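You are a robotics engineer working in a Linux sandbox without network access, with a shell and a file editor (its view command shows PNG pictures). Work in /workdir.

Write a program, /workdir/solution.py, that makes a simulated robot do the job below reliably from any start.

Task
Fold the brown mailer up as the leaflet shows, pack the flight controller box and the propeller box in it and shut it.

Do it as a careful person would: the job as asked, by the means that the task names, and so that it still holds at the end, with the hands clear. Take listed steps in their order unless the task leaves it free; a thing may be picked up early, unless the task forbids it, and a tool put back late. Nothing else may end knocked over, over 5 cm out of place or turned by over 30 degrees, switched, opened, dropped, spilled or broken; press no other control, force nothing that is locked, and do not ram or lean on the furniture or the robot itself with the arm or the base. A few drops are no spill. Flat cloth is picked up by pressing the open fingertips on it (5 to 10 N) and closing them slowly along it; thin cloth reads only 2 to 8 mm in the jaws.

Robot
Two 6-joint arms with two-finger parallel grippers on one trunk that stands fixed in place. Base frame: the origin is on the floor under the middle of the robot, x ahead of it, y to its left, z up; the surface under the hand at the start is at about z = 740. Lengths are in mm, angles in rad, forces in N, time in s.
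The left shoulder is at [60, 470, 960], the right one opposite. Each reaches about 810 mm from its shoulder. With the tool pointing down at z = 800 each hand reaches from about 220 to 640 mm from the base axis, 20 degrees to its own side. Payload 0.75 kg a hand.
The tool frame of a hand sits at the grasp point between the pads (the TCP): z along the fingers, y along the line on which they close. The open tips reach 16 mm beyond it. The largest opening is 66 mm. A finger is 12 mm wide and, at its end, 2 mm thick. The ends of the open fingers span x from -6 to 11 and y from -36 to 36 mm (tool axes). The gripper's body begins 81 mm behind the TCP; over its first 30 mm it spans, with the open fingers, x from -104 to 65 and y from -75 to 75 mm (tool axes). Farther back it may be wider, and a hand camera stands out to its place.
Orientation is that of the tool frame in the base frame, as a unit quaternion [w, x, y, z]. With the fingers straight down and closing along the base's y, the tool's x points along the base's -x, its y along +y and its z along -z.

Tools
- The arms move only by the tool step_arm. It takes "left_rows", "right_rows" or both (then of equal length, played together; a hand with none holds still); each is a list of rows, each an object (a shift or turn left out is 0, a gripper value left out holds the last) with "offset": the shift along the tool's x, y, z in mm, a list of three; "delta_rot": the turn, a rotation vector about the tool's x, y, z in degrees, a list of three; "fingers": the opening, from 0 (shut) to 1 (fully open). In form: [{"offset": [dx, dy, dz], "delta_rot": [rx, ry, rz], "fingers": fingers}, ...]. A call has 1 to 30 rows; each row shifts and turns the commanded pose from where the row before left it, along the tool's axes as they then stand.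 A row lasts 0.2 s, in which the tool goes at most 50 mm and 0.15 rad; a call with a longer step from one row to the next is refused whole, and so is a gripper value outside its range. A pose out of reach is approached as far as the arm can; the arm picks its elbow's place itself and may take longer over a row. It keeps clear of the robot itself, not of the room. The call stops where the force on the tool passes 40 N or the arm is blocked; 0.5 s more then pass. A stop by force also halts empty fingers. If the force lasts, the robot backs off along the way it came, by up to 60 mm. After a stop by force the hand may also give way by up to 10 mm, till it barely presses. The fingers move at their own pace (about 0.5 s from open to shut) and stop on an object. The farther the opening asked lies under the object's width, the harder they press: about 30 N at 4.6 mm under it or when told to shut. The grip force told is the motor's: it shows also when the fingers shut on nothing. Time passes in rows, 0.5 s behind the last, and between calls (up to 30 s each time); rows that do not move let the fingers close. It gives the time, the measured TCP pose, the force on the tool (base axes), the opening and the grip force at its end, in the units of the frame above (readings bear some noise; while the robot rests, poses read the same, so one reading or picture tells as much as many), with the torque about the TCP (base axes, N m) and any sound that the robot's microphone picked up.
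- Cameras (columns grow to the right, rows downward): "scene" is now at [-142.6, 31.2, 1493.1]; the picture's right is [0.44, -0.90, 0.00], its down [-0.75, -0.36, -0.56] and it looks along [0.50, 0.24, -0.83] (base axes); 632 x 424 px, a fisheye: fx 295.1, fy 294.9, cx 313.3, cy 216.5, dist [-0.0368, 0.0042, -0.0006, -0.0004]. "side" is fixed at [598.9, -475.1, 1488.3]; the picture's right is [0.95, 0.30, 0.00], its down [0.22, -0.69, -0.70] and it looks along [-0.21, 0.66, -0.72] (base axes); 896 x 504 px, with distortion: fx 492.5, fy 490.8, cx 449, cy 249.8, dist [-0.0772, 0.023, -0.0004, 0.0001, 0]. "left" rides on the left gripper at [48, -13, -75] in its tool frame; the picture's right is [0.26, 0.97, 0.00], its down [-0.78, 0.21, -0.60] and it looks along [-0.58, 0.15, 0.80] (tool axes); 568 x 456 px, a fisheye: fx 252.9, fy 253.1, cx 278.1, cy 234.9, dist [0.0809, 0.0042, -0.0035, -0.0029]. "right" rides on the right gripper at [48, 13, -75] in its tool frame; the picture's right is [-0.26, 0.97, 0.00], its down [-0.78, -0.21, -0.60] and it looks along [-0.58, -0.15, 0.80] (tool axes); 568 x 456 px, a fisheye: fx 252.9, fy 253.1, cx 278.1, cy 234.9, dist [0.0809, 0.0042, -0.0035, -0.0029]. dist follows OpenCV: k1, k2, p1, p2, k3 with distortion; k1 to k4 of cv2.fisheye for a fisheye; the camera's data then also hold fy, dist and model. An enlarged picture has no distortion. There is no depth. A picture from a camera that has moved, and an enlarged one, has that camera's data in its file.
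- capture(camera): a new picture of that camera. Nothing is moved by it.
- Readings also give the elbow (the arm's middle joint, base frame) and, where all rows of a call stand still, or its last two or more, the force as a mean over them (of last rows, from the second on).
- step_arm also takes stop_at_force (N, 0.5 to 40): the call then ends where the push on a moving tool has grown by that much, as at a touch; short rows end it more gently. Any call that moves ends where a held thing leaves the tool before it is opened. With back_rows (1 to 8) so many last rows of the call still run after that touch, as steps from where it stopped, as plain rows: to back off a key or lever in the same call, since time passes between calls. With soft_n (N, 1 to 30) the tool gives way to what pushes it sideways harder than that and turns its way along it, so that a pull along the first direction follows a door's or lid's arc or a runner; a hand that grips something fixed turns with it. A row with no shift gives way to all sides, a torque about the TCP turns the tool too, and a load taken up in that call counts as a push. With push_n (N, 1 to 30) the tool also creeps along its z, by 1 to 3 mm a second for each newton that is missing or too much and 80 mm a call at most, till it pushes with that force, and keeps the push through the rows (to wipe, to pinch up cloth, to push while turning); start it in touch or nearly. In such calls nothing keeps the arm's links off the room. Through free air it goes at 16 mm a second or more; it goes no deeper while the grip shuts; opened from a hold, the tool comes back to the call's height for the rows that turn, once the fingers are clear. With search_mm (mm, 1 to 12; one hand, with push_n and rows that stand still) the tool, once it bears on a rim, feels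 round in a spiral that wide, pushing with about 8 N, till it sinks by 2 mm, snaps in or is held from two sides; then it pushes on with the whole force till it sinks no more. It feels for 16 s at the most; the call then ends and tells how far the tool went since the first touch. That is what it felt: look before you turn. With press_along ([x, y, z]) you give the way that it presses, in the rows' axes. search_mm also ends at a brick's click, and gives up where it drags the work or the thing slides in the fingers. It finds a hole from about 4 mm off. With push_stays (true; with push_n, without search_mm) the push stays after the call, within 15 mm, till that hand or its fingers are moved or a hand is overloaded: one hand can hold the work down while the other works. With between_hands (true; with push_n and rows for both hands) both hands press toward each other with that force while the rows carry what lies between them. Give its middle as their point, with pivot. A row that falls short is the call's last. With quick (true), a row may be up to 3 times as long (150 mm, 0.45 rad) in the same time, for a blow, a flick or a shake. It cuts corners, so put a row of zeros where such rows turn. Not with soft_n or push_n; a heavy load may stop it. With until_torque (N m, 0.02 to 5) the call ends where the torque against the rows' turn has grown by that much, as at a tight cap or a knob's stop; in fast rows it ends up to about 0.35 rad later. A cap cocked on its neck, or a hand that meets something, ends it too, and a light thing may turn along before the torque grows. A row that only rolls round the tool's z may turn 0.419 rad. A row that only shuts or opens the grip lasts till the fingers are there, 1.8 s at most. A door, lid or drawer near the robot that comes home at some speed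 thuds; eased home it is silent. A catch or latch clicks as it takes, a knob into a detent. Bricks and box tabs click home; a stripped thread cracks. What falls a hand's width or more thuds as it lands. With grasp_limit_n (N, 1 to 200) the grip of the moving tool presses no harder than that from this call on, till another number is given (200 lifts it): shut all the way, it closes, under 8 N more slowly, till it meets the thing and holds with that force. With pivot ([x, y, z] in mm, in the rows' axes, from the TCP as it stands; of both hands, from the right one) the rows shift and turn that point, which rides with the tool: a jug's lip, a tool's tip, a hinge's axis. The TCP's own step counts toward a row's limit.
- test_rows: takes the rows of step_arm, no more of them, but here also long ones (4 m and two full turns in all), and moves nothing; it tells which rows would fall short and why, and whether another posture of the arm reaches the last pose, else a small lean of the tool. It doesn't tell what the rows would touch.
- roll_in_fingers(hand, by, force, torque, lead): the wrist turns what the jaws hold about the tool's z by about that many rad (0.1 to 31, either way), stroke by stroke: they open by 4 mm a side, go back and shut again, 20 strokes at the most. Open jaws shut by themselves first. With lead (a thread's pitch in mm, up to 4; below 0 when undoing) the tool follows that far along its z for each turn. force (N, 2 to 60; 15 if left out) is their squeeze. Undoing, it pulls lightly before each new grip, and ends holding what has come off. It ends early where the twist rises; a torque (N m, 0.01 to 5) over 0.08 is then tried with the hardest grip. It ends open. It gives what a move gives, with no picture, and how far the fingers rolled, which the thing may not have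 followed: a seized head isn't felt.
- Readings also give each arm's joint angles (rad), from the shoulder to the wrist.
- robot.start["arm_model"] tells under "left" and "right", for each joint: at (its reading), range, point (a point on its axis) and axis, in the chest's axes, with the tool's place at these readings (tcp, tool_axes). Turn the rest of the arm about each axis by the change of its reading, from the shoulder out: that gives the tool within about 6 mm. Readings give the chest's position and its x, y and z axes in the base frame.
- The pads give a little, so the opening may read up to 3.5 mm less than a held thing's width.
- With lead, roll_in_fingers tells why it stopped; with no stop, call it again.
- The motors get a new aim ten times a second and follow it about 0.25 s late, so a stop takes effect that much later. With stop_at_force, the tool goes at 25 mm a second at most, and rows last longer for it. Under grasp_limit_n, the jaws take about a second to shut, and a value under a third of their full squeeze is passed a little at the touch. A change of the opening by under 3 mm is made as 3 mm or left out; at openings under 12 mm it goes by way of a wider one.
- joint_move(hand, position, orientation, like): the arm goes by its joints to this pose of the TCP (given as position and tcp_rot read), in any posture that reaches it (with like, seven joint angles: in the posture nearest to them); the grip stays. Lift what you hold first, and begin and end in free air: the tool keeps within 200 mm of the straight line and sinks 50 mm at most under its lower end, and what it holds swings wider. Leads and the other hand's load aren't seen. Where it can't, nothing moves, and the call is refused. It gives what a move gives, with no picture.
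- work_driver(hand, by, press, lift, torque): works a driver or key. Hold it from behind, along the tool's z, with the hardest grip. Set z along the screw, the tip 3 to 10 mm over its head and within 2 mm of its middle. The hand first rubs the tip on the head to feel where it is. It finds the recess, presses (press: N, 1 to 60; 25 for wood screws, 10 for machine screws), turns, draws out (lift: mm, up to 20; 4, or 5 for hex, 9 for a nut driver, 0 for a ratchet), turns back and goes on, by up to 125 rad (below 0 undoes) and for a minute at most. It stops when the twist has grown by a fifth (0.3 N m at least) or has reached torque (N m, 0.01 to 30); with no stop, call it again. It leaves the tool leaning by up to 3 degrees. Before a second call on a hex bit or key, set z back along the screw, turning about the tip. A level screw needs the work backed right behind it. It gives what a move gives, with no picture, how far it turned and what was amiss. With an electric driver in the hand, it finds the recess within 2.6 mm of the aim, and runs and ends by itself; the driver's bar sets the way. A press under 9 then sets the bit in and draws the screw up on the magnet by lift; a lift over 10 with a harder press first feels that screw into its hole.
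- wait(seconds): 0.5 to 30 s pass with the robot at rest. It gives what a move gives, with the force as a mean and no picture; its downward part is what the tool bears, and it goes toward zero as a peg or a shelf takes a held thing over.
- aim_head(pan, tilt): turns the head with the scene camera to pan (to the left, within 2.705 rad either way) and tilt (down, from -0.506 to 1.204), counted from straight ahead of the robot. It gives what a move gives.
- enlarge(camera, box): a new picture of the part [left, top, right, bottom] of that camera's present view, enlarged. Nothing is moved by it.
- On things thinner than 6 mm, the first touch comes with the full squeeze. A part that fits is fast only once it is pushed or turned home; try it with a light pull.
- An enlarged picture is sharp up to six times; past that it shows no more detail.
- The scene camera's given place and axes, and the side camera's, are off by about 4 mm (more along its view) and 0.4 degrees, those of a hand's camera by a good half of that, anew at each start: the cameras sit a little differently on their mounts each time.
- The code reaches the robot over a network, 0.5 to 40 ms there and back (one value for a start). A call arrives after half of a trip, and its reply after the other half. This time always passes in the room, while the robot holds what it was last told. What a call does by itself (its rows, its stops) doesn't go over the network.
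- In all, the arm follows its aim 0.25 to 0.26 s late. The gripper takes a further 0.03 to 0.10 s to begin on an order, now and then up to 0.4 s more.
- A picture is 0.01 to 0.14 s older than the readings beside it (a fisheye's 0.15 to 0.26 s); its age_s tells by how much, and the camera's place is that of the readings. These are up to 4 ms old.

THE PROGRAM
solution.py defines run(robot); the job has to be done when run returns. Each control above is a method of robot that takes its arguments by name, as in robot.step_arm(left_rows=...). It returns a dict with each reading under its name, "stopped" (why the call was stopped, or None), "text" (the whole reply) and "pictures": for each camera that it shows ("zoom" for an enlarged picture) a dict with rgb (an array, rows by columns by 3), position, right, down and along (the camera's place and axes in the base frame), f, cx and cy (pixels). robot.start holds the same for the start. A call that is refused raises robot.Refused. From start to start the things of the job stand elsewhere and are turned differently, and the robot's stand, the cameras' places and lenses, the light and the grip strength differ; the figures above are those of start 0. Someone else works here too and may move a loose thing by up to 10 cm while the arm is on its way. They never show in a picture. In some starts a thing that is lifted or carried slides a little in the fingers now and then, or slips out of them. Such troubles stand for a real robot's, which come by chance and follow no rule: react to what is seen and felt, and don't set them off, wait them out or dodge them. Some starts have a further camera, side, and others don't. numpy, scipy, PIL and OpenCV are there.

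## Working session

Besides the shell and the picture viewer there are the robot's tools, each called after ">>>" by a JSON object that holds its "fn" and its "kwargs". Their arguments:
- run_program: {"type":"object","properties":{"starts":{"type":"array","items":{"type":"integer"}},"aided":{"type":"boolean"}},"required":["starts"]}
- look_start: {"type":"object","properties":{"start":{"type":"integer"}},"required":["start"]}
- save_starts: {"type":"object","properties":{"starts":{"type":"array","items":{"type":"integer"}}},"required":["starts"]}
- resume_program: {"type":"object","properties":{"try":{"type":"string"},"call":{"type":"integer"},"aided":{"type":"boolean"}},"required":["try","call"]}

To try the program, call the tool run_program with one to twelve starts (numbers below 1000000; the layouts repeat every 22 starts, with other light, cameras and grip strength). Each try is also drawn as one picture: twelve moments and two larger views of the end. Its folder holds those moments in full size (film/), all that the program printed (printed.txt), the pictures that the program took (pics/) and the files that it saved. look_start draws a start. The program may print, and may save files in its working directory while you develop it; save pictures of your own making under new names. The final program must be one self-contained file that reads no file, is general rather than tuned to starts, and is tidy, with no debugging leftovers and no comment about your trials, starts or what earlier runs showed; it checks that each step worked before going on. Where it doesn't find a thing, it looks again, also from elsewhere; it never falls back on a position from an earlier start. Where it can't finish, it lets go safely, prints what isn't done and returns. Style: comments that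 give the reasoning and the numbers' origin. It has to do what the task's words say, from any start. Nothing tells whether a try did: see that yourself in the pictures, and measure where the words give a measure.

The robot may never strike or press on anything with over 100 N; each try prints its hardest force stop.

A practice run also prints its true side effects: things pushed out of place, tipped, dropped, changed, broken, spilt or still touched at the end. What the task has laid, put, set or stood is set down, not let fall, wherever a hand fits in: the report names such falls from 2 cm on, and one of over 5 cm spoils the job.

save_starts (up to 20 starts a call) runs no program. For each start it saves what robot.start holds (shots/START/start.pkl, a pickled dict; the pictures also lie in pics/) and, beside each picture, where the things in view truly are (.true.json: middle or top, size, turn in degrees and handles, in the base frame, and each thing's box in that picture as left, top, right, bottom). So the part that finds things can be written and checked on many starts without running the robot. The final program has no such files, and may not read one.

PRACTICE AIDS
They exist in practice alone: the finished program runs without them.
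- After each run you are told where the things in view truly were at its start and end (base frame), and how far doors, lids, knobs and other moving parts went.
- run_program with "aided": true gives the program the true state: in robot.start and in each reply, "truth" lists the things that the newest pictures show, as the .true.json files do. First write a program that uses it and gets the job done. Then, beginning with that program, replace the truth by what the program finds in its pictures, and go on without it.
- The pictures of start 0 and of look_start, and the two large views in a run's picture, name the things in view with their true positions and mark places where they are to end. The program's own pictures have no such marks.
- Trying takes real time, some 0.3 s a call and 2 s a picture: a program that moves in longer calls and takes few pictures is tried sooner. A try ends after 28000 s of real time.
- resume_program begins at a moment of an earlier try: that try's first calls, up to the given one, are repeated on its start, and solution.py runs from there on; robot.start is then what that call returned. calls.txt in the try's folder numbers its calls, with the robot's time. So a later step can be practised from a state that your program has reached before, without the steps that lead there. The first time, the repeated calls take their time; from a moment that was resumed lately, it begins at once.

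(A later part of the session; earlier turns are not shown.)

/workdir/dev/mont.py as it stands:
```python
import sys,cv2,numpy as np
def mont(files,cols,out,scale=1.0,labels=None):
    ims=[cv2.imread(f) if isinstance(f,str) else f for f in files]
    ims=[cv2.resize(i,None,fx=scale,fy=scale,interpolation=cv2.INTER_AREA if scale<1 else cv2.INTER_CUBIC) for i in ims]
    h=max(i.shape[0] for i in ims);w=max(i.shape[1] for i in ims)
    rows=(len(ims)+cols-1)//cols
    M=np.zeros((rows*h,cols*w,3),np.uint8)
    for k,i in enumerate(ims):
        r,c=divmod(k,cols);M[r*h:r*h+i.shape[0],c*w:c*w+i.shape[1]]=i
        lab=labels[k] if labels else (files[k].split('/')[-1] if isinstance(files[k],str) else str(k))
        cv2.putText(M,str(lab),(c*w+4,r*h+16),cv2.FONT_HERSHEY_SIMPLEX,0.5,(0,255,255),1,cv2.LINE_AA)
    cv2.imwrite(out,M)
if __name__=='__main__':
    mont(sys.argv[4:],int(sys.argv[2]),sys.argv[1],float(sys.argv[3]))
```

```bash
cd /workdir; cat src/b_arm.py; cat src/c_card.py
```

```text
# ---------------------------------------------------------------------------------------------
# The arms. All poses are those of the point midway between the fingertips.
# ---------------------------------------------------------------------------------------------
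TIP = 16.0                                  # fingertips beyond the TCP
OPEN = 66.0                                 # largest opening
UPPER_ARM, FOREARM, HAND = vec(60, 0, 300), 300.0, 200.0 + TIP   # from robot.start["arm_model"]
# Joints: waist, shoulder, elbow, forearm roll, wrist pitch, wrist spin. The elbow and the wrist
# pitch are kept bent one way, which makes the inverse kinematics unique.
JOINT_RANGE = np.array([[-3.0, 3.0], [-1.8, 1.205], [0.3, 3.08], [-3.0, 3.0], [0.12, 2.17], [-3.02, 3.02]])
# The joints are springs with friction, and they sag. These figures (N m/rad; mrad; mrad per N m
# of gravity torque) come from comparing commanded with read joint angles.
STIFFNESS = vec(58, 330, 180, 40, 110, 10)
DRAG, DRAG_UNDER_LOAD = vec(4.5, 0.3, 5.4, 2, 1.7, 3.8), vec(0, 1.4, 0.5, 0, 0, 0)
SAG = vec(0, 1.6, 1.7, 0, 5.8, 0)
WRIST_X = 226                               # the robot stops a wrist short of its trunk at about x = 218


class Pose:
    """A waypoint: fingertip place, tool axes, opening (None keeps it) and the force to exert."""

    def __init__(self, place, axes, gap=None, force=(0, 0, 0)):
        self.place, self.axes, self.gap = np.array(place, float), axes, gap
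        self.force = np.array(force, float)


class Arm:
    """Kinematics of one arm, its calibration, and what it has last been told."""

    def __init__(self, name, reading):
        self.name, self.side = name, (1 if name == "right" else -1)
        self.shoulder = vec(60, -470 * self.side, 960)
        self.zero = np.zeros(6)             # true joint angles less the read ones
        self.restart(reading)

    def chain(self, q):
        """Fingertip place, tool axes, Jacobian and gravity torques at the joint angles q."""
        waist = turn(Z * self.side * q[0])
        upper = waist @ turn(Y * q[1])
        elbow = self.shoulder + upper @ UPPER_ARM
        fore = upper @ turn(Y * q[2]) @ turn(Z * self.side * q[3])
        wrist = elbow + FOREARM * fore[:, 2]
        axes = fore @ turn(Y * q[4]) @ turn(Z * self.side * q[5])
        tip = wrist + HAND * axes[:, 2]
        spins = np.array([self.side * Z, waist[:, 1], waist[:, 1],
                          self.side * fore[:, 2], fore[:, 1], self.side * axes[:, 2]])
        pivots = np.array([self.shoulder, self.shoulder, elbow, wrist, wrist, wrist])
        jacobian = np.hstack([np.cross(spins, tip - pivots), spins]).T
        lifts = np.cross(spins, Z)
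        torque = np.zeros(6)
        for joints, place, weight in ((2, elbow, 4), (3, wrist, 8), (6, wrist + 100 * axes[:, 2], 9)):
            torque[:joints] += weight * np.sum(lifts * (place - pivots), axis=1)[:joints] / 1000
        return tip, axes, jacobian, torque

    def solve(self, place, axes):
        """Joint angles that give this pose, or None if it is too far off."""
        d = place - HAND * axes[:, 2] - self.shoulder
        upper, crook = np.linalg.norm(UPPER_ARM), np.arctan2(UPPER_ARM[0], UPPER_ARM[2])
        c = (d @ d - upper ** 2 - FOREARM ** 2) / (2 * upper * FOREARM)
        if abs(c) > 1:
            return None
        bend, waist = np.arccos(c), np.arctan2(d[1], d[0])
        shoulder = (np.arctan2(np.hypot(d[0], d[1]), d[2]) - crook
                    - np.arctan2(FOREARM * np.sin(bend), upper + FOREARM * c))
        m = (turn(Z * waist) @ turn(Y * (shoulder + bend + crook))).T @ axes
        return vec(self.side * waist, shoulder, bend + crook, self.side * np.arctan2(m[1, 2], m[0, 2]),
                   np.arccos(np.clip(m[2, 2], -1, 1)), self.side * np.arctan2(m[2, 1], -m[2, 0]))

    def joints_for(self, place, axes, margin=0.0):
        """Joint readings that put the hand truly at this pose, or None if it is out of reach."""
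        q = self.solve(place, axes)
        if q is None:
            return None
        q = q - self.zero
        inside = np.all(q > JOINT_RANGE[:, 0] + margin) and np.all(q < JOINT_RANGE[:, 1] - margin)
        return q if inside else None

    def reaches(self, pose, margin=0.0):
        return self.joints_for(pose.place, pose.axes, margin) is not None

    def crowding(self, pose):
        """By how much the wrist is too near the trunk at this pose. The robot judges that by its readings."""
        q = self.joints_for(pose.place, pose.axes)
        tip, axes = self.chain(q)[:2] if q is not None else (pose.place, pose.axes)
        return max(0.0, WRIST_X - (tip - HAND * axes[:, 2])[0])

    def read_pose(self, reading):
        w, x, y, z = reading[self.name + "_tcp_rot"]
        axes = Rotation.from_quat([x, y, z, w]).as_matrix()
        return np.array(reading[self.name + "_position"]) + TIP * axes[:, 2], axes

    def read_joints(self, reading):
        """The joint angles, refined by the pose reading, which is given with more digits."""
        q = np.delete(reading[self.name + "_joint angles"], 2)
        place, axes = self.read_pose(reading)
        tip, tool, jacobian, _ = self.chain(q)
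        miss = np.r_[place - tip, 200 * rotvec_of(axes @ tool.T)]
        jacobian = jacobian * vec(1, 1, 1, 200, 200, 200)[:, None]
        return q + np.linalg.solve(jacobian.T @ jacobian + 400 * np.eye(6), jacobian.T @ miss)

    def true_pose(self, q):
        return self.chain(q + self.zero)[:2]

    def restart(self, reading):
        """Take the hand's present pose as the one that it was told to go to."""
        self.q, self.play, self.force = self.read_joints(reading), np.zeros(6), np.zeros(3)
        self.command = self.read_pose(reading)

    def aim(self):
        """The pose to command so that the soft joints come to rest at self.q and push with self.force."""
        _, _, jacobian, torque = self.chain(self.q)
        lead = (DRAG + DRAG_UNDER_LOAD * np.abs(torque)) * self.play - SAG * torque
        lead = lead + jacobian[:3].T @ self.force / STIFFNESS
        return self.chain(self.q + lead / 1000)[:2]

    def row_to(self, q, force, gap):
        """The row of step_arm that takes the hand on to the joint angles q."""
        # A joint's friction turns round as soon as it is driven 2 mrad the other way.
        drive = q - self.q + self.chain(q)[2][:3].T @ (force - self.force) / STIFFNESS / 1000
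        self.q, self.force, self.play = q, force, np.clip(self.play + drive / 0.002, -1, 1)
        (from_place, from_axes), (place, axes) = self.command, self.aim()
        self.command = place, axes
        shift = place - TIP * axes[:, 2] - from_place + TIP * from_axes[:, 2]
        row = {"offset": (from_axes.T @ shift).tolist(),
               "delta_rot": np.degrees(rotvec_of(from_axes.T @ axes)).tolist()}
        if gap is not None:
            row["fingers"] = float(np.clip(gap / OPEN, 0, 1))
        return row

    def trim(self, reading):
        """In free air, what the hand is off its aim is an error in our record of the command."""
        place, axes = self.read_pose(reading)
        want_place, want_axes = self.chain(self.q)[:2]
        slip = axes @ want_axes.T
        self.command = place + slip @ (self.command[0] - want_place), slip @ self.command[1]
        self.q = self.read_joints(reading)

    def way_to(self, pose, shares):
        """Joint angles along a straight line to the pose. In a large turn the tool's attitude follows
        the joints, so that none of them is wound past its stop."""
        start, start_axes = self.true_pose(self.q)
        end = self.joints_for(pose.place, pose.axes)
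        swing = rotvec_of(pose.axes @ start_axes.T)
        way = []
        for share in shares if end is not None else ():
            between = self.q + share * (end - self.q)
            by_joints = np.abs(end - self.q)[3:].max() > 0.8
            axes = self.true_pose(between)[1] if by_joints else turn(share * swing) @ start_axes
            q = self.joints_for(start + share * (pose.place - start), axes)
            way.append(q if q is not None else between)
        if not way:
            raise Snag(f"the {self.name} hand cannot reach {np.round(pose.place)}")
        return way


class Hands:
    """Moves both arms along waypoints that are given in the base frame."""

    def __init__(self, robot):
        self.robot, self.reading, self.clicks = robot, robot.start, 0
        self.left, self.right = Arm("left", robot.start), Arm("right", robot.start)

    def other(self, arm):
        return self.left if arm is self.right else self.right

    def where(self, arm):
        """The true pose of the hand, from the last reading."""
        return arm.true_pose(arm.read_joints(self.reading))

    def gap(self, arm):
        return self.reading[arm.name + "_finger_gap"]

    def grip(self, arm):
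        return self.reading[arm.name + "_finger_force"]

    def wait(self, seconds):
        self.reading = self.robot.wait(seconds=seconds)

    def move(self, paths, step=32.0, trim=(), again=3, **options):
        """paths maps arms to lists of waypoints, which the arms pass in step with each other; step is
        the travel per row (0.2 s). The arms in trim end in free air."""
        for arm, path in paths.items():     # nothing is to move unless all of it can be done
            for pose in path:
                arm.way_to(pose, [1])
        rows, heading_for = {arm: [] for arm in paths}, []
        for k in range(max(map(len, paths.values()))):
            goals = {arm: path[min(k, len(path) - 1)] for arm, path in paths.items()}
            count = max(self.rows_needed(arm, goal, step) for arm, goal in goals.items())
            shares = np.arange(1, count + 1) / count
            heading_for += [k] * count
            for arm, goal in goals.items():
                before = arm.force
                for share, q in zip(shares, arm.way_to(goal, shares)):
                    rows[arm].append(arm.row_to(q, before + share * (goal.force - before), goal.gap))
        for first in range(0, len(heading_for), 30):    # a call takes 30 rows
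            part = {arm.name + "_rows": rows[arm][first:first + 30] for arm in rows}
            try:
                self.reading = self.robot.step_arm(**part, **options)
            except self.robot.Refused as refusal:
                self.reading = self.reading | {"stopped": str(refusal), "text": ""}
            self.clicks += sum(line.count("click") for line in re.findall(r"heard:.*", self.reading["text"]))
            why = self.reading["stopped"]
            if why:
                # After a stop, both arms are told to stay where they are, so a holding hand goes slack.
                holding = {arm: [Pose(*arm.true_pose(arm.q), force=arm.force)]
                           for arm in (self.left, self.right) if arm not in paths and arm.force.any()}
                self.left.restart(self.reading)
                self.right.restart(self.reading)
                if "left the tool" not in why or not again:
                    raise Snag(why)
                # Card that merely passes between the fingers is taken for a thing that was let slip.
                if holding:
                    self.move(holding)
                k = heading_for[min(first + int(re.search(r"row (\d+)", why)[1]), len(heading_for)) - 1]
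                rest = {arm: path[min(k, len(path) - 1):] for arm, path in paths.items()}
                return self.move(rest, step, trim, again - 1, **options)
        for arm in trim:
            arm.trim(self.reading)

    @staticmethod
    def rows_needed(arm, goal, step):
        """Rows of at most `step` mm, 0.11 rad and 5 N leave room for the lead within a row's limits.
        No joint turns more than 0.2 rad in a row, so that the robot keeps the posture that we reckon with."""
        way = [arm.q] + arm.way_to(goal, np.arange(1, 9) / 8)
        poses = [arm.chain(q)[:2] for q in way]
        need = max(np.linalg.norm(goal.force - arm.force) / 5, 8 * np.abs(np.diff(way, axis=0)).max() / 0.2)
        for (p0, r0), (p1, r1) in zip(poses, poses[1:]):
            need = max(need, 8 * np.linalg.norm(p1 - p0) / step, 8 * np.linalg.norm(rotvec_of(r1 @ r0.T)) / 0.11)
        return max(1, int(np.ceil(need - 0.05)))


# ---------------------------------------------------------------------------------------------
# The mailer. Its frame has the origin on the table under the middle of the base, x to the right,
# y toward the lid and z up. The outlines were measured in enlarged pictures of the flat blank.
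# ---------------------------------------------------------------------------------------------
CARD = 2.8                                  # thickness; the creases lie in its middle
WALL_Y, EAR_X, SIDE_X, WING_X = 56.5, 90.0, 93.3, 82.3     # creases on the flat blank
LID_Y, FLAP_Y, TOP_X, INNER_X = 119.4, 229.0, 156.4, 163.1
EAR_END, INNER_END, WING_END, FLAP_END = 142.5, 224.0, 136.0, 286.0
HEIGHT = LID_Y - WALL_Y


class Panel:
    """A flat piece of the blank: the panel that it hangs on, its crease and its outline."""

    def __init__(self, parent, crease_at, outward, outline):
        self.parent, self.pivot = parent, vec(*crease_at, CARD / 2)
        self.axis = np.cross(vec(*outward, 0), Z)       # a positive turn folds it up and inward
        self.outline = np.array(outline, float)


def blank():
    def mirrored(half):
        return half + [(-x, y) for x, y in reversed(half)]

    panels = {
        "base": Panel(None, (0, 0), (0, 0), mirrored([(SIDE_X, -WALL_Y), (SIDE_X, WALL_Y)])),
        "front": Panel("base", (0, -WALL_Y), (0, -1), mirrored(
            [(3, -109.9), (7, -112.4), (10, -LID_Y), (EAR_X, -LID_Y), (EAR_X, -WALL_Y)])),
        "back": Panel("base", (0, WALL_Y), (0, 1), mirrored([(EAR_X, WALL_Y), (EAR_X, LID_Y)])),
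        "lid": Panel("back", (0, LID_Y), (0, 1), mirrored([(WING_X, LID_Y), (WING_X, FLAP_Y)])),
        "flap": Panel("lid", (0, FLAP_Y), (0, 1), mirrored(
            [(77.5, FLAP_Y), (77.5, 262), (75.7, 271), (70.5, 279), (62.7, 284), (53.5, FLAP_END)])),
    }
    ear = [(EAR_X, 59.8), (138.5, 59.8), (EAR_END, 64), (EAR_END, 101.7), (117, 115.8), (EAR_X, 117.5)]
    inner = [(INNER_X, 54), (INNER_END, 51.2), (INNER_END, 40), (227.3, 38), (227.3, 20), (INNER_END, 18.5)]
    wing = [(WING_X, 122.5), (92, 124), (102, 129.5), (115, 141), (127, 155), (WING_END, 168.5),
            (WING_END, 203.5), (WING_X, 222.5)]
    for side, s in (("left", -1), ("right", 1)):
        def add(name, parent, x, outline):
            panels[f"{side} {name}"] = Panel(parent, (s * x, 0), (s, 0), [(s * u, v) for u, v in outline])

        add("front ear", "front", EAR_X, [(x, -y) for x, y in ear])
        add("back ear", "back", EAR_X, ear)
        add("outer", "base", SIDE_X, [(SIDE_X, -58), (TOP_X, -58), (TOP_X, 58), (SIDE_X, 58)])
        add("top", side + " outer", TOP_X, [(TOP_X, -54.2), (INNER_X, -54.2), (INNER_X, 54.2), (TOP_X, 54.2)])
        add("inner", side + " top", INNER_X, inner + [(x, -y) for x, y in reversed(inner)])
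        add("wing", "lid", WING_X, wing)
    return panels


PANELS = blank()
CREASES = [name for name in PANELS if name != "base"]


def carried_by(name):
    return [name] + [far for child in CREASES if PANELS[child].parent == name for far in carried_by(child)]


CARRIED = {name: carried_by(name) for name in CREASES}      # the panels that turn with each crease


class Mailer:
    """Where the mailer lies and how far each crease is folded."""

    def __init__(self, x, y, heading, angles=None):
        self.origin, self.heading = vec(x, y, TABLE), heading   # heading: where its x axis points
        self.angles = dict.fromkeys(CREASES, 0.0) | (angles or {})

    @property
    def axes(self):
        return about(Z, self.heading)

    def local(self, place):
        return self.axes.T @ (place - self.origin)

    def pose(self, place, axes, gap=None, force=(0, 0, 0)):
        """A waypoint that is given in the mailer's frame."""
        frame = self.axes
        return Pose(self.origin + frame @ place, frame @ axes, gap, frame @ np.array(force, float))

    def panel_frames(self):
        """For each panel the rotation and shift that take it from the flat blank to the base frame."""
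        frames = {"base": (self.axes, self.origin)}
        for name in CREASES:
            panel = PANELS[name]
            rotation, shift = frames[panel.parent]
            fold = about(panel.axis, self.angles[name])
            frames[name] = rotation @ fold, shift + rotation @ (panel.pivot - fold @ panel.pivot)
        return frames

    def corners(self):
        """Each panel's outline in the base frame."""
        return {name: np.c_[PANELS[name].outline, np.full(len(PANELS[name].outline), CARD / 2)] @ rotation.T + shift
                for name, (rotation, shift) in self.panel_frames().items()}
```

```bash
cd /workdir; ls runs | tail -30; ls runs/057*/ | head -30; ls dev; cat dev/v.sh; cat dev/b.sh; cat dev/rollstat.py
```

```text
055_start106
055_start107
055_start108
055_start109
055_start110
055_start111
056_start10
056_start100
056_start101
056_start102
056_start104
056_start106
056_start107
056_start109
056_start111
056_start13
056_start31
056_start42
057_start200
057_start201
057_start202
057_start203
057_start204
057_start205
057_start206
057_start207
057_start208
057_start209
057_start210
057_start211
runs/057_start200/:
calls.txt
film
film.png
pics
printed.txt
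solution.py

runs/057_start201/:
calls.txt
film
film.png
pics
printed.txt
solution.py

runs/057_start202/:
calls.txt
film
film.png
pics
printed.txt
solution.py

runs/057_start203/:
calls.txt
film
film.png
pics
printed.txt
b.sh
body_lim.pkl
cal.pkl
cam.py
dry.py
e1.py
e2.py
e3.py
e4.py
feas.py
final.sh
flat.py
geo0.py
grip.py
h.py
id1.py
id2.py
id3.py
id4.py
id5.py
id6.py
id7.py
l.sh
lay.py
lays.py
lib.py
lib2.py
mk.sh
mont.py
ov.py
p1.py
p10.py
p11.py
p12.py
p13.py
p14.py
p15.py
p2.py
p20.py
p21.py
p3.py
p4.py
p5.py
p6.py
p7.py
p8.py
p9.py
plan.py
poses.txt
prim.py
q1.py
q2.py
q3.py
q4.py
q5.py
q6.py
q7.py
r.sh
rollstat.py
rv.py
sim.py
sub.py
t0.py
t1.py
t10.py
t11.py
t12.py
t13.py
t14.py
t15.py
t16.py
t17.py
t18.py
t19.py
t2.py
t20.py
t21.py
t22.py
t23.py
t24.py
t25.py
t26.py
t27.py
t28.py
t29.py
t3.py
t30.py
t4.py
t5.py
t6.py
t7.py
t8.py
t9.py
ts.py
v.sh
v1.py
v2.py
v3.py
v4.py
v5.py
vt.py
x1.py
x2.py
x3.py
x4.py
#!/bin/bash
# v.sh RUNDIR [from] [to]: compact log
sed -n "/${2:-.}/,/${3:-NEVER}/p" /workdir/runs/$1/log.txt | grep -v '^lag\|^carry\|^hold\|^box' | sed -E 's/ (L|R)(FE|BE|O)=(89|90)//g; s/ (L|R)(T=81|I=99)//g; s/front=(89|90) back=(89|90|91) //' | awk '/^look/{printf "%s", $0; next} /^      true/{sub(/^ +/," || "); printf "%s", $0; if ((getline)>0) {if ($0 ~ /^wing/) print " >> " $0; else if ($0 ~ /^look/) printf "\n%s", $0; else print "\n" $0}; next} {print}' | cut -c1-${4:-200}
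#!/bin/bash
# dev build: b.sh 'body of run'
cd /workdir; (cat src/[a-y]_*.py dev/h.py; echo; cat ${2:-/dev/null}; echo "WORKER = [c for c in list(globals().values()) if isinstance(c, type) and issubclass(c, Worker)][-1]"; echo "def run(robot):"; echo "    $1") > solution.py; python3 -m py_compile solution.py && date
import sys,re,glob
for d in sorted(glob.glob(f'/workdir/runs/{sys.argv[1]}_*')):
    side=None;out=''
    for l in open(d+'/log.txt'):
        m=re.match(r'-- locking the (l|r)',l)
        if m: side=m[1].upper();out+=f'\n{d[-7:]:8}{side} '
        elif l.startswith('-- '): side=None
        if not side: continue
        m=re.match(r'\[(126|190|232|265|down)\]',l)
        if m:
            g=lambda k,dflt:(re.search(rf' {side}{k}=(-?\d+)',l) or [0,dflt])[1]
            tip=re.search(rf'\| {side.lower()} \[([^\]]*)\]',l)[1].split()
            out+=f"{m[1]}:{g('T','.')}/{g('I','.')}"+(f"@{','.join(tip)}" if m[1] in('232','265','down') else '')+'  '
        if 'click' in l and 'SOUND' in l: out+='C'*l.count('click')+' '
    print(out,end='')
print()
```

```bash
cd /workdir; cat src/d_find.py; cat src/g_lid.py
```

```text
class Box:
    """One of the things to pack. It is all of one colour, but for a white strip along its top."""

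    def __init__(self, name, length, width, channel, parking, berth):
        self.name, self.size, self.channel = name, vec(length, width, 18), channel
        self.parking, self.berth = parking, berth
        self.place, self.heading = None, 0.0    # the middle of its underside, and where its length points

    def faces(self, place, heading, eye, strip):
        """The faces that are seen from the eye, less this share of the top, as corners in the base frame."""
        ring = np.array([(-1, -1, 0), (1, -1, 0), (1, 1, 0), (-1, 1, 0)]) / 2
        faces = [np.maximum(ring, (-1, strip - 0.5, 0)) + Z]
        faces += [np.array([a, b, b + Z, a + Z]) for a, b in zip(ring, np.roll(ring, -1, axis=0))]
        faces = [place + face * self.size @ about(Z, heading).T for face in faces]
        return [f for f in faces if np.cross(f[1] - f[0], f[2] - f[1]) @ (eye - f[0]) > 0]

    def match(self, view, middle, reach, step, headings):
        """The pose within `reach` of `middle` that best covers what has the box's colour, with the share
        of the box that is seen there. Colour in a band around it counts against it, and a light strip for
        it. What the robot hides, or the card from the head camera, is left out."""
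        half = int(75 / step)
        corner = middle + vec(*(-reach - half * step), self.size[2])
        colours = view.from_above(corner, 2 * (reach + half * step) + step, step)
        own, others = colours[..., self.channel], np.delete(colours, self.channel, axis=2).mean(axis=2)
        tinted = ((own - others) / (own + others + 20) > 0.17).astype(np.uint8)
        tinted = cv2.morphologyEx(tinted, cv2.MORPH_CLOSE, np.ones((int(11 / step) | 1,) * 2))    # the lettering
        hidden = (colours.max(axis=2) < 50) | (view.arm is None) & (colours[..., 0] > 1.6 * colours[..., 2])
        hidden = hidden.astype(np.uint8)
        for patch in cv2.findContours(tinted, cv2.RETR_EXTERNAL, cv2.CHAIN_APPROX_SIMPLE)[0]:
            cv2.fillConvexPoly(hidden, cv2.convexHull(patch), 1)        # glare bites pieces out of a patch
        cover, light = np.where(tinted, 1, hidden - 1.0), np.log(colours.min(axis=2) + 40)

        def silhouette(heading, strip):
            shape = np.zeros((2 * half + 1,) * 2, np.uint8)
            for face in self.faces(middle, heading, view.place, strip):
                rays = face - view.place
                cells = (view.place + rays * (corner[2] - view.place[2]) / rays[:, 2:] - middle) / step + half
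                cv2.fillConvexPoly(shape, np.round(16 * cells[:, 1::-1]).astype(np.int32), 1, shift=4)
            return shape

        def under(image, pattern):
            return cv2.matchTemplate(image.astype(np.float32), pattern.astype(np.float32), cv2.TM_CCORR)

        best = (-np.inf, 0, middle, 0)
        for heading in headings:
            whole, coloured = silhouette(heading, 0), silhouette(heading, 0.31)
            around, strip = cv2.dilate(whole, np.ones((int(24 / step) | 1,) * 2)), whole - coloured
            lighter = under(light, strip / strip.sum() - (around - whole) / (around - whole).sum())
            for shape, bonus in ((coloured, 0.3 * np.minimum(lighter, 0.6)), (whole, 0)):   # or lying on its face
                share = (under(cover, shape) - under(tinted, around - shape)) / shape.sum()
                cell = np.unravel_index(np.argmax(share + bonus), share.shape)
                if (share + bonus)[cell] > best[0]:
                    best = (share + bonus)[cell], share[cell], middle + vec(*(step * np.array(cell) - reach), 0), heading
        return best[1:]

    def find(self, view, middle, reach):
        """Look for the box in a view, first roughly and then finely. Returns whether it was seen."""
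        _, place, _ = self.match(view, middle, vec(*reach), 4, range(0, 360, 15))
        _, place, heading = self.match(view, place, vec(24, 24), 2, range(0, 360, 6))
        share, place, heading = self.match(view, place, vec(5, 5), 1, heading + np.arange(-6, 7))
        trace("box", self.name[:4], share, place, heading)
        if share > 0.5:
            self.place, self.heading = place, heading
        return share > 0.5


HINGE, LID = vec(0, WALL_Y, HEIGHT + CARD / 2), FLAP_Y - LID_Y      # the lid's crease on the tray, and its length
ALOFT = (235, 40, 200)                      # here a level hand can turn without sweeping the table
IN_TRAY, INTO_TRAY = (-84, 19, 92), ((170, -50, 100), (30, -50, 90), (30, -34, 66))


def slope(degrees):
    """The direction of a panel that is tipped forward from the upright by this angle."""
    return vec(0, -sin(degrees), cos(degrees))


class Closer(Packer):
    """Folds the lid's flap and wings and tucks them in."""

    def come_aloft(self, arm, path):
        """Raise the hand beside the mailer, turn it there and bring it in along the path."""
        self.go(arm, [self.at(arm, ALOFT, self.stance_now(arm), self.hands.gap(arm)),
                      Pose(self.at(arm, ALOFT, (0, 0, 0)).place, path[0].axes, path[0].gap), *path], 28, free=True)

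    @property
    def lid(self):
        """How far the lid is tipped forward from the upright."""
        return self.mailer.angles["lid"] + self.mailer.angles["back"] - 90

    def hold_tray(self, arm):
        """Press on the box on this side. The hand comes in along the front wall, clear of the folded flap."""
        x = self.boxes[arm].berth[0]
        self.come(arm, IN_TRAY, 0, *INTO_TRAY, (x, -8, 31))
        self.hold(arm, x, -8, IN_TRAY, newtons=15, level=CARD + 18)

    def free_tray(self, arm):
        self.leave(arm, self.tip(arm) + 2 * Z, self.tip(arm) + 10 * Z, *INTO_TRAY[::-1])

    def fold_flap(self, arm):
        """Pinch the flap from the side and twist it over. The hand points a little toward the lid, so that
        its body passes the wing, which is still flat."""
        lid, start = self.lid, self.mailer.angles["flap"]

        def pose(flap, gap=0, back=0):
            along = slope(lid + flap)
            z, y = -cos(20) * X - sin(20) * along, -slope(lid + flap + 90)
            place = HINGE + LID * slope(lid) + 42 * along + 55 * X - back * z
            return self.at(arm, place, np.array([np.cross(y, z), y, z]).T, gap)

        self.come_aloft(arm, [pose(start, 44, back) for back in (150, 50)])
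        self.go(arm, [pose(start, 44)], 12, free=True)
        self.hands.move({arm: [pose(start)] * 6}, grasp_limit_n=30)
        check("pinched")
        self.go(arm, [pose(flap) for flap in np.linspace(start, 135, 15)], 10)
        check("135")
        self.hands.wait(8)
        self.go(arm, [pose(flap) for flap in np.linspace(135, 70, 7)], 10)
        self.go(arm, [pose(70, 36)] * 4 + [pose(70, 36, back) for back in (50, 150)], 16, free=True)
        check("flap")

    def fold_wing(self, arm):
        """The front finger takes the wing round, and the other goes behind the lid, so that the two can
        squeeze the wing flat. The push makes the lid nod, so the finger goes in short steps and follows it."""
        wing, start = arm.name + " wing", self.lid
        slant = np.interp(start, (-30, 0), (-2, 15))    # the farther back the lid leans, the less reach is to spare

        def root(lid):
            return HINGE + 58 * slope(lid) + WING_X * X

        def pose(lid, angle, radius=None, gap=None, load=0):
            radius, ahead = radius or np.interp(angle, (35, 65, 95, 135), (45, 37, 38, 34)), slope(lid + 90)
            along, inward = cos(angle) * X + sin(angle) * ahead, cos(angle) * ahead - sin(angle) * X
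            axes = about(X, start) @ attitude(np.interp(angle, (20, 110), (slant, 0)), 68, 0)
            gap = max(30, radius * sin(angle) + np.interp(angle, (60, 90, 105, 130), (14, 24, 24, 6))) if gap is None else gap
            force = load * CREASE_MOMENT * 100 / radius * inward
            return self.at(arm, root(lid) + radius * along - 3 * inward, axes, gap, force, finger=1)

        angle = np.clip(self.mailer.angles[wing], 0, 80)
        self.come_aloft(arm, [pose(start, -8, 105), pose(start, -19, 70), pose(start, -25, 46)])
        self.go(arm, [pose(start, a) for a in np.linspace(-15, angle - 5, 4)], 10)
        for _ in range(12):
            self.go(arm, [pose(self.lid + np.interp(a, (35, 70), (2, -3)), a, load=1) for a in angle + vec(0, 10, 20)], 8)
            self.eyes.look({"lid": self.mailer.angles["lid"] + 2, wing: angle + 15}, within=16)
            finger = self.tip(arm, 1) - root(self.lid)
            angle = np.degrees(np.arctan2(finger @ slope(self.lid + 90), finger[0])) + 4
            trace("wing", self.lid, angle, np.linalg.norm(finger))
            if angle > 85:
                break
        check("w90")
        lid = max(start, self.lid - 7)      # from here on the push turns against the lid, which comes back
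        self.go(arm, [pose(np.interp(a, (100, 130), (self.lid, lid)), a, load=a < 120) for a in range(100, 141, 10)], 8)
        check("w140")
        self.hands.move({arm: [pose(lid, 155, gap=20)] + [pose(lid, 172, gap=0)] * 6}, 6, grasp_limit_n=12)
        self.hands.wait(2)
        way_out = [(150, 34), (150, 34), (130, 34), (110, 34), (90, 34), (70, 34), (35, 70), (20, 120)]
        self.go(arm, [pose(lid, *spot) for spot in way_out], 12, free=True)
        check("wing")

    def fold_lid_parts_on(self, arm):
        holder = self.hands.other(arm)
        self.hold_tray(holder)
        if self.mailer.angles["flap"] < 50:
            self.fold_flap(arm)
            self.eyes.look({"lid": -17, "flap": 65})
        if self.mailer.angles[arm.name + " wing"] < 86:
            self.fold_wing(arm)
        self.leave(arm)
        self.free_tray(holder)

    def fold_lid_parts(self):
        for arm in self.arms:
            wing = arm.name + " wing"
            self.persist(f"folding the flap and the {wing}", lambda: self.fold_lid_parts_on(arm),
                         {"lid": -15, "flap": 65, wing: 95}, lambda angles: angles["flap"] >= 50 and angles[wing] >= 86)

    def tuck(self):
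        """The left hand straddles the crease between lid and flap, so that its opening sets the flap's angle,
        and carries the lid round until the flap is inside the front wall. The right hand presses it home."""
        arm, helper, start = self.left, self.right, self.lid

        def pose(lid, flap, wider=0, back=0, down=0, x=30, off=0):
            apex = lid + flap / 2 + 90
            axes = about(X, apex - 180) @ attitude(0, np.interp(lid, (-32, -10, 55), (68, 48, 3)), 0)
            place = HINGE + LID * slope(lid) + (33 * sin(flap / 2) - off) * slope(apex) + x * X - back * axes[:, 2]
            return self.at(arm, place, axes, min(OPEN, 66 * cos(flap / 2) + CARD + wider), -down * slope(lid))

        def on_lid(lid, lift=0, push=0, x=55):
            place = HINGE + 75 * slope(lid) - (CARD / 2 + lift) * slope(lid + 90) + x * X
            return self.at(helper, place, (12, 50, 0), 0, push * slope(lid + 90))

        flap = self.mailer.angles["flap"]
        self.come(helper, (12, 50, 0), 0)
        if start < 62:
            # The fingers close in square to the crease. Along it, their rubber would drag the tray with it.
            off = next((off for off in (18, 11) if arm.reaches(pose(start, flap, x=39, off=off), 0.02)), 4)
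            self.come_aloft(arm, [pose(start, flap, 20, x=x, off=off) for x in (132, 39)])
            self.go(arm, [pose(start, flap, 20, off=4)], 8, free=True)
            check("over")
            self.go(arm, [pose(start, a) for a in np.linspace(flap, 115, 6)] + [pose(start, 115, down=2)], 5)
            self.go(arm, [pose(a, 115, down=np.interp(a, (10, 40), (3, 0))) for a in np.linspace(start, max(start, 45), 10)], 7)
            check("45")
            self.go(arm, [pose(a, 118) for a in np.linspace(max(start, 45), 72, 6)], 5)
            check("70")
        lid = max(start, 68)
        self.go(helper, [on_lid(lid, 45, x=120), on_lid(lid, 16)], 16, free=True)
        self.go(helper, [on_lid(max(start, 70), push=3)], 4)
        if start < 62:
            self.go(arm, [pose(72, 118, 12)] * 4 + [pose(72, 118, 12, back) for back in (20, 50, 130)], 10, free=True)
            self.leave(arm)
        check("opened")
        self.go(helper, [on_lid(80, push=4), on_lid(90, push=8)], 4)
        self.hands.wait(10)                 # the crease settles
        self.go(helper, [on_lid(90, lift) for lift in (0, 10, 60)], 8, free=True)
        self.leave(helper)
        self.hands.wait(5)                  # a lid that the flap does not hold would rise in this time

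    def measure_lid(self):
        """From above, a lid that leans back seems up to 9 degrees more upright, and a shut one looks much like
        one that stands ajar. So a hand's camera looks along the crease. Returns whether it saw the lid."""
        self.come(self.right, (0, 72, 0), OPEN, (235, 0, 100))
        self.hands.wait(0.6)
        view, angles = self.eyes.hand_view(self.right), self.mailer.angles
        keep(view.picture["rgb"])
        D.save("side", view)
        flap_slope, angles["flap"] = angles["lid"] + angles["flap"], 75     # that slope shows well from above
        seen, share = self.eyes.refine(self.mailer, view, {"lid": np.arange(-42, 91, 3), "flap": np.arange(54, 91, 3)})
        trace("side view", share, seen.angles["lid"], seen.angles["flap"], "head", angles["lid"], flap_slope)
        angles["lid"] = min(90, (seen.angles if share > 0.35 else angles)["lid"])
        angles["flap"] = np.clip(flap_slope - angles["lid"], 62, 80)
        return share > 0.35

    def shut(self):
        self.align()
        self.measure_lid()
        check("before", side=True)
        for _ in range(3):
            self.attempt("shutting the lid", self.tuck, {"lid": 90, "flap": 88})
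            if self.measure_lid() and self.lid > 85:
                check("end", side=True)
                return
        raise Trouble("the lid does not stay shut")
```

```bash
cd /workdir; cat runs/057_start200/printed.txt; cat runs/057_start204/printed.txt; ls runs/057_start200/pics | tail -40; ls runs/057_start200/film
```

```text
moving the flight controller box: the flight controller box is not in the fingers
moving the flight controller box: there is no room to grasp the flight controller box
moving the flight controller box: there is no room to grasp the flight controller box
moving the flight controller box: there is no room to grasp the flight controller box
moving the flight controller box: there is no room to grasp the flight controller box
moving the flight controller box: there is no room to grasp the flight controller box
moving the flight controller box: there is no room to grasp the flight controller box
Stopped, because the flight controller box could not be moved. Not done: pack the two boxes; fold the flap and the wings; shut the lid.
locking the left side wall: the tabs did not click
locking the left side wall: the tabs did not click
locking the left side wall: the tabs did not click
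locking the left side wall: the tabs did not click
locking the left side wall: the tabs did not click
Stopped, because locking the left side wall did not work in 5 tries. Not done: lock the side walls; pack the two boxes; fold the flap and the wings; shut the lid.
335_zoom.json
335_zoom.png
352_zoom.json
352_zoom.png
365_zoom.json
365_zoom.png
382_zoom.json
382_zoom.png
384_zoom.json
384_zoom.png
385_zoom.json
385_zoom.png
394_zoom.json
394_zoom.png
398_right.json
398_right.png
408_zoom.json
408_zoom.png
409_zoom.json
409_zoom.png
412_zoom.json
412_zoom.png
413_zoom.json
413_zoom.png
416_zoom.json
416_zoom.png
417_zoom.json
417_zoom.png
420_zoom.json
420_zoom.png
421_zoom.json
421_zoom.png
424_zoom.json
424_zoom.png
425_zoom.json
425_zoom.png
428_zoom.json
428_zoom.png
429_zoom.json
429_zoom.png
00_0s.png
01_37s.png
02_65s.png
03_100s.png
04_143s.png
05_182s.png
06_255s.png
07_317s.png
08_457s.png
09_644s.png
10_715s.png
11_811s.png
```

View /workdir/runs/057_start200/film.png

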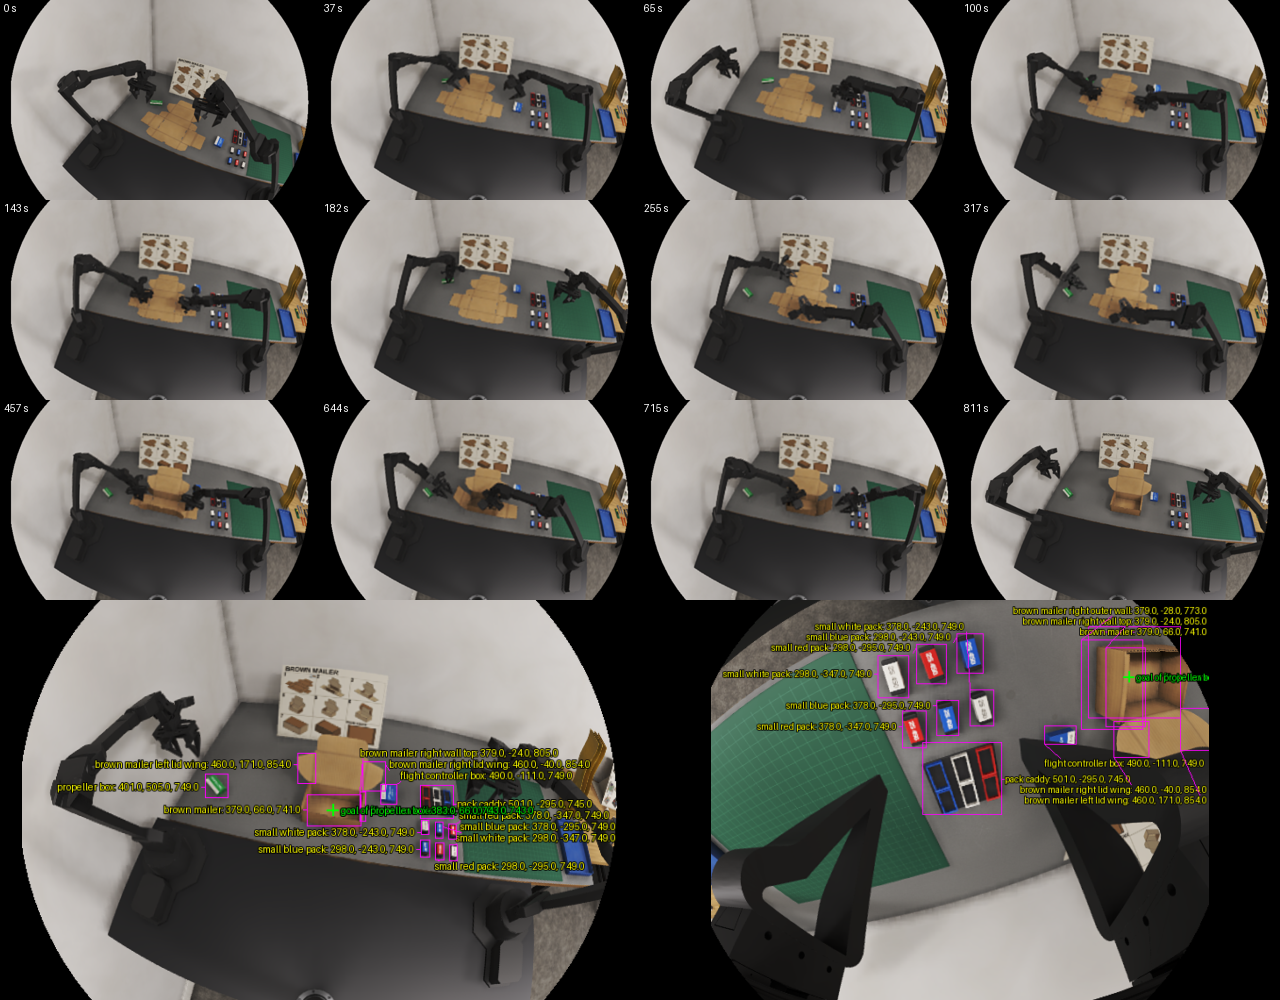

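```bash
cd /workdir; sed -n '394,412p' runs/057_start200/calls.txt | cut -c1-260; python3 dev/mont.py view/a.png 3 0.6 runs/057_start200/pics/394_zoom.png runs/057_start200/pics/398_right.png runs/057_start200/pics/408_zoom.png runs/057_start200/pics/385_zoom.png runs/057_start200/pics/384_zoom.png runs/057_start200/pics/409_zoom.png
```

```text
(no output)
```

View /workdir/view/a.png

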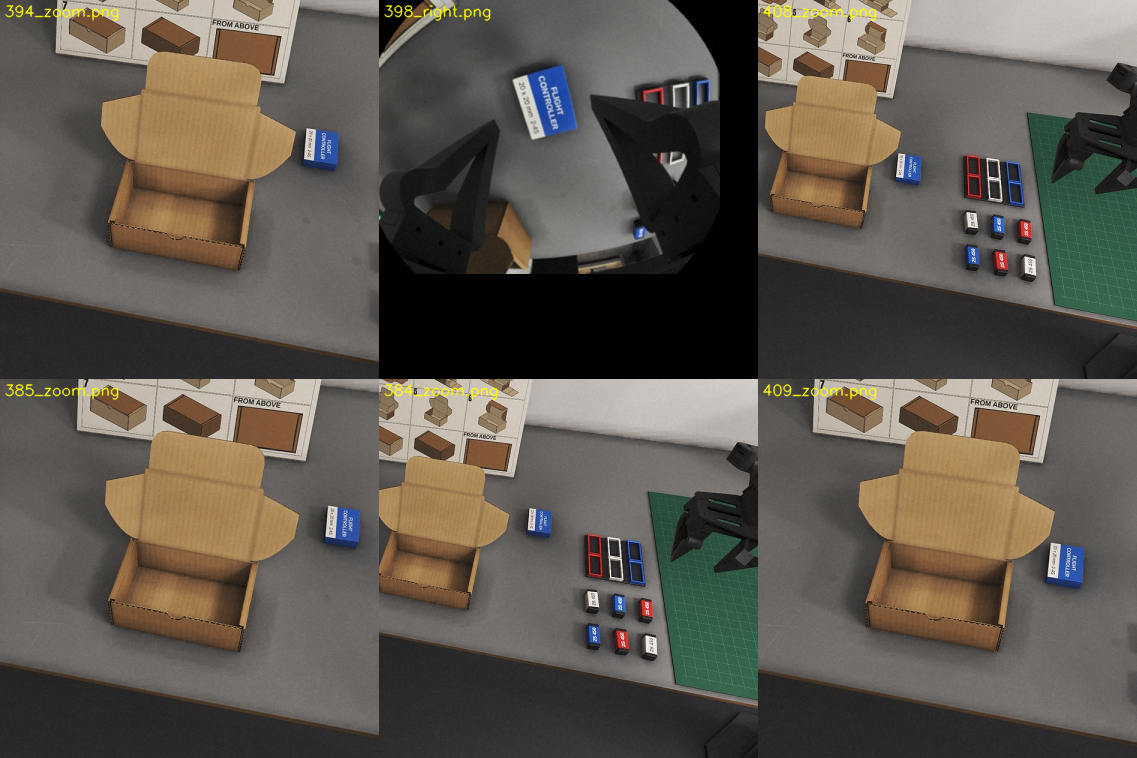

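```bash
cd /workdir; wc -l runs/057_start200/calls.txt; head -3 runs/057_start200/calls.txt | cut -c1-200; grep -nE '^ *(39[4-9]|40[0-8])\b' runs/057_start200/calls.txt | cut -c1-260
```

```text
380 runs/057_start200/calls.txt
1 1.3 s aim_head
2 2.8 s wait
3 2.9 s capture
```

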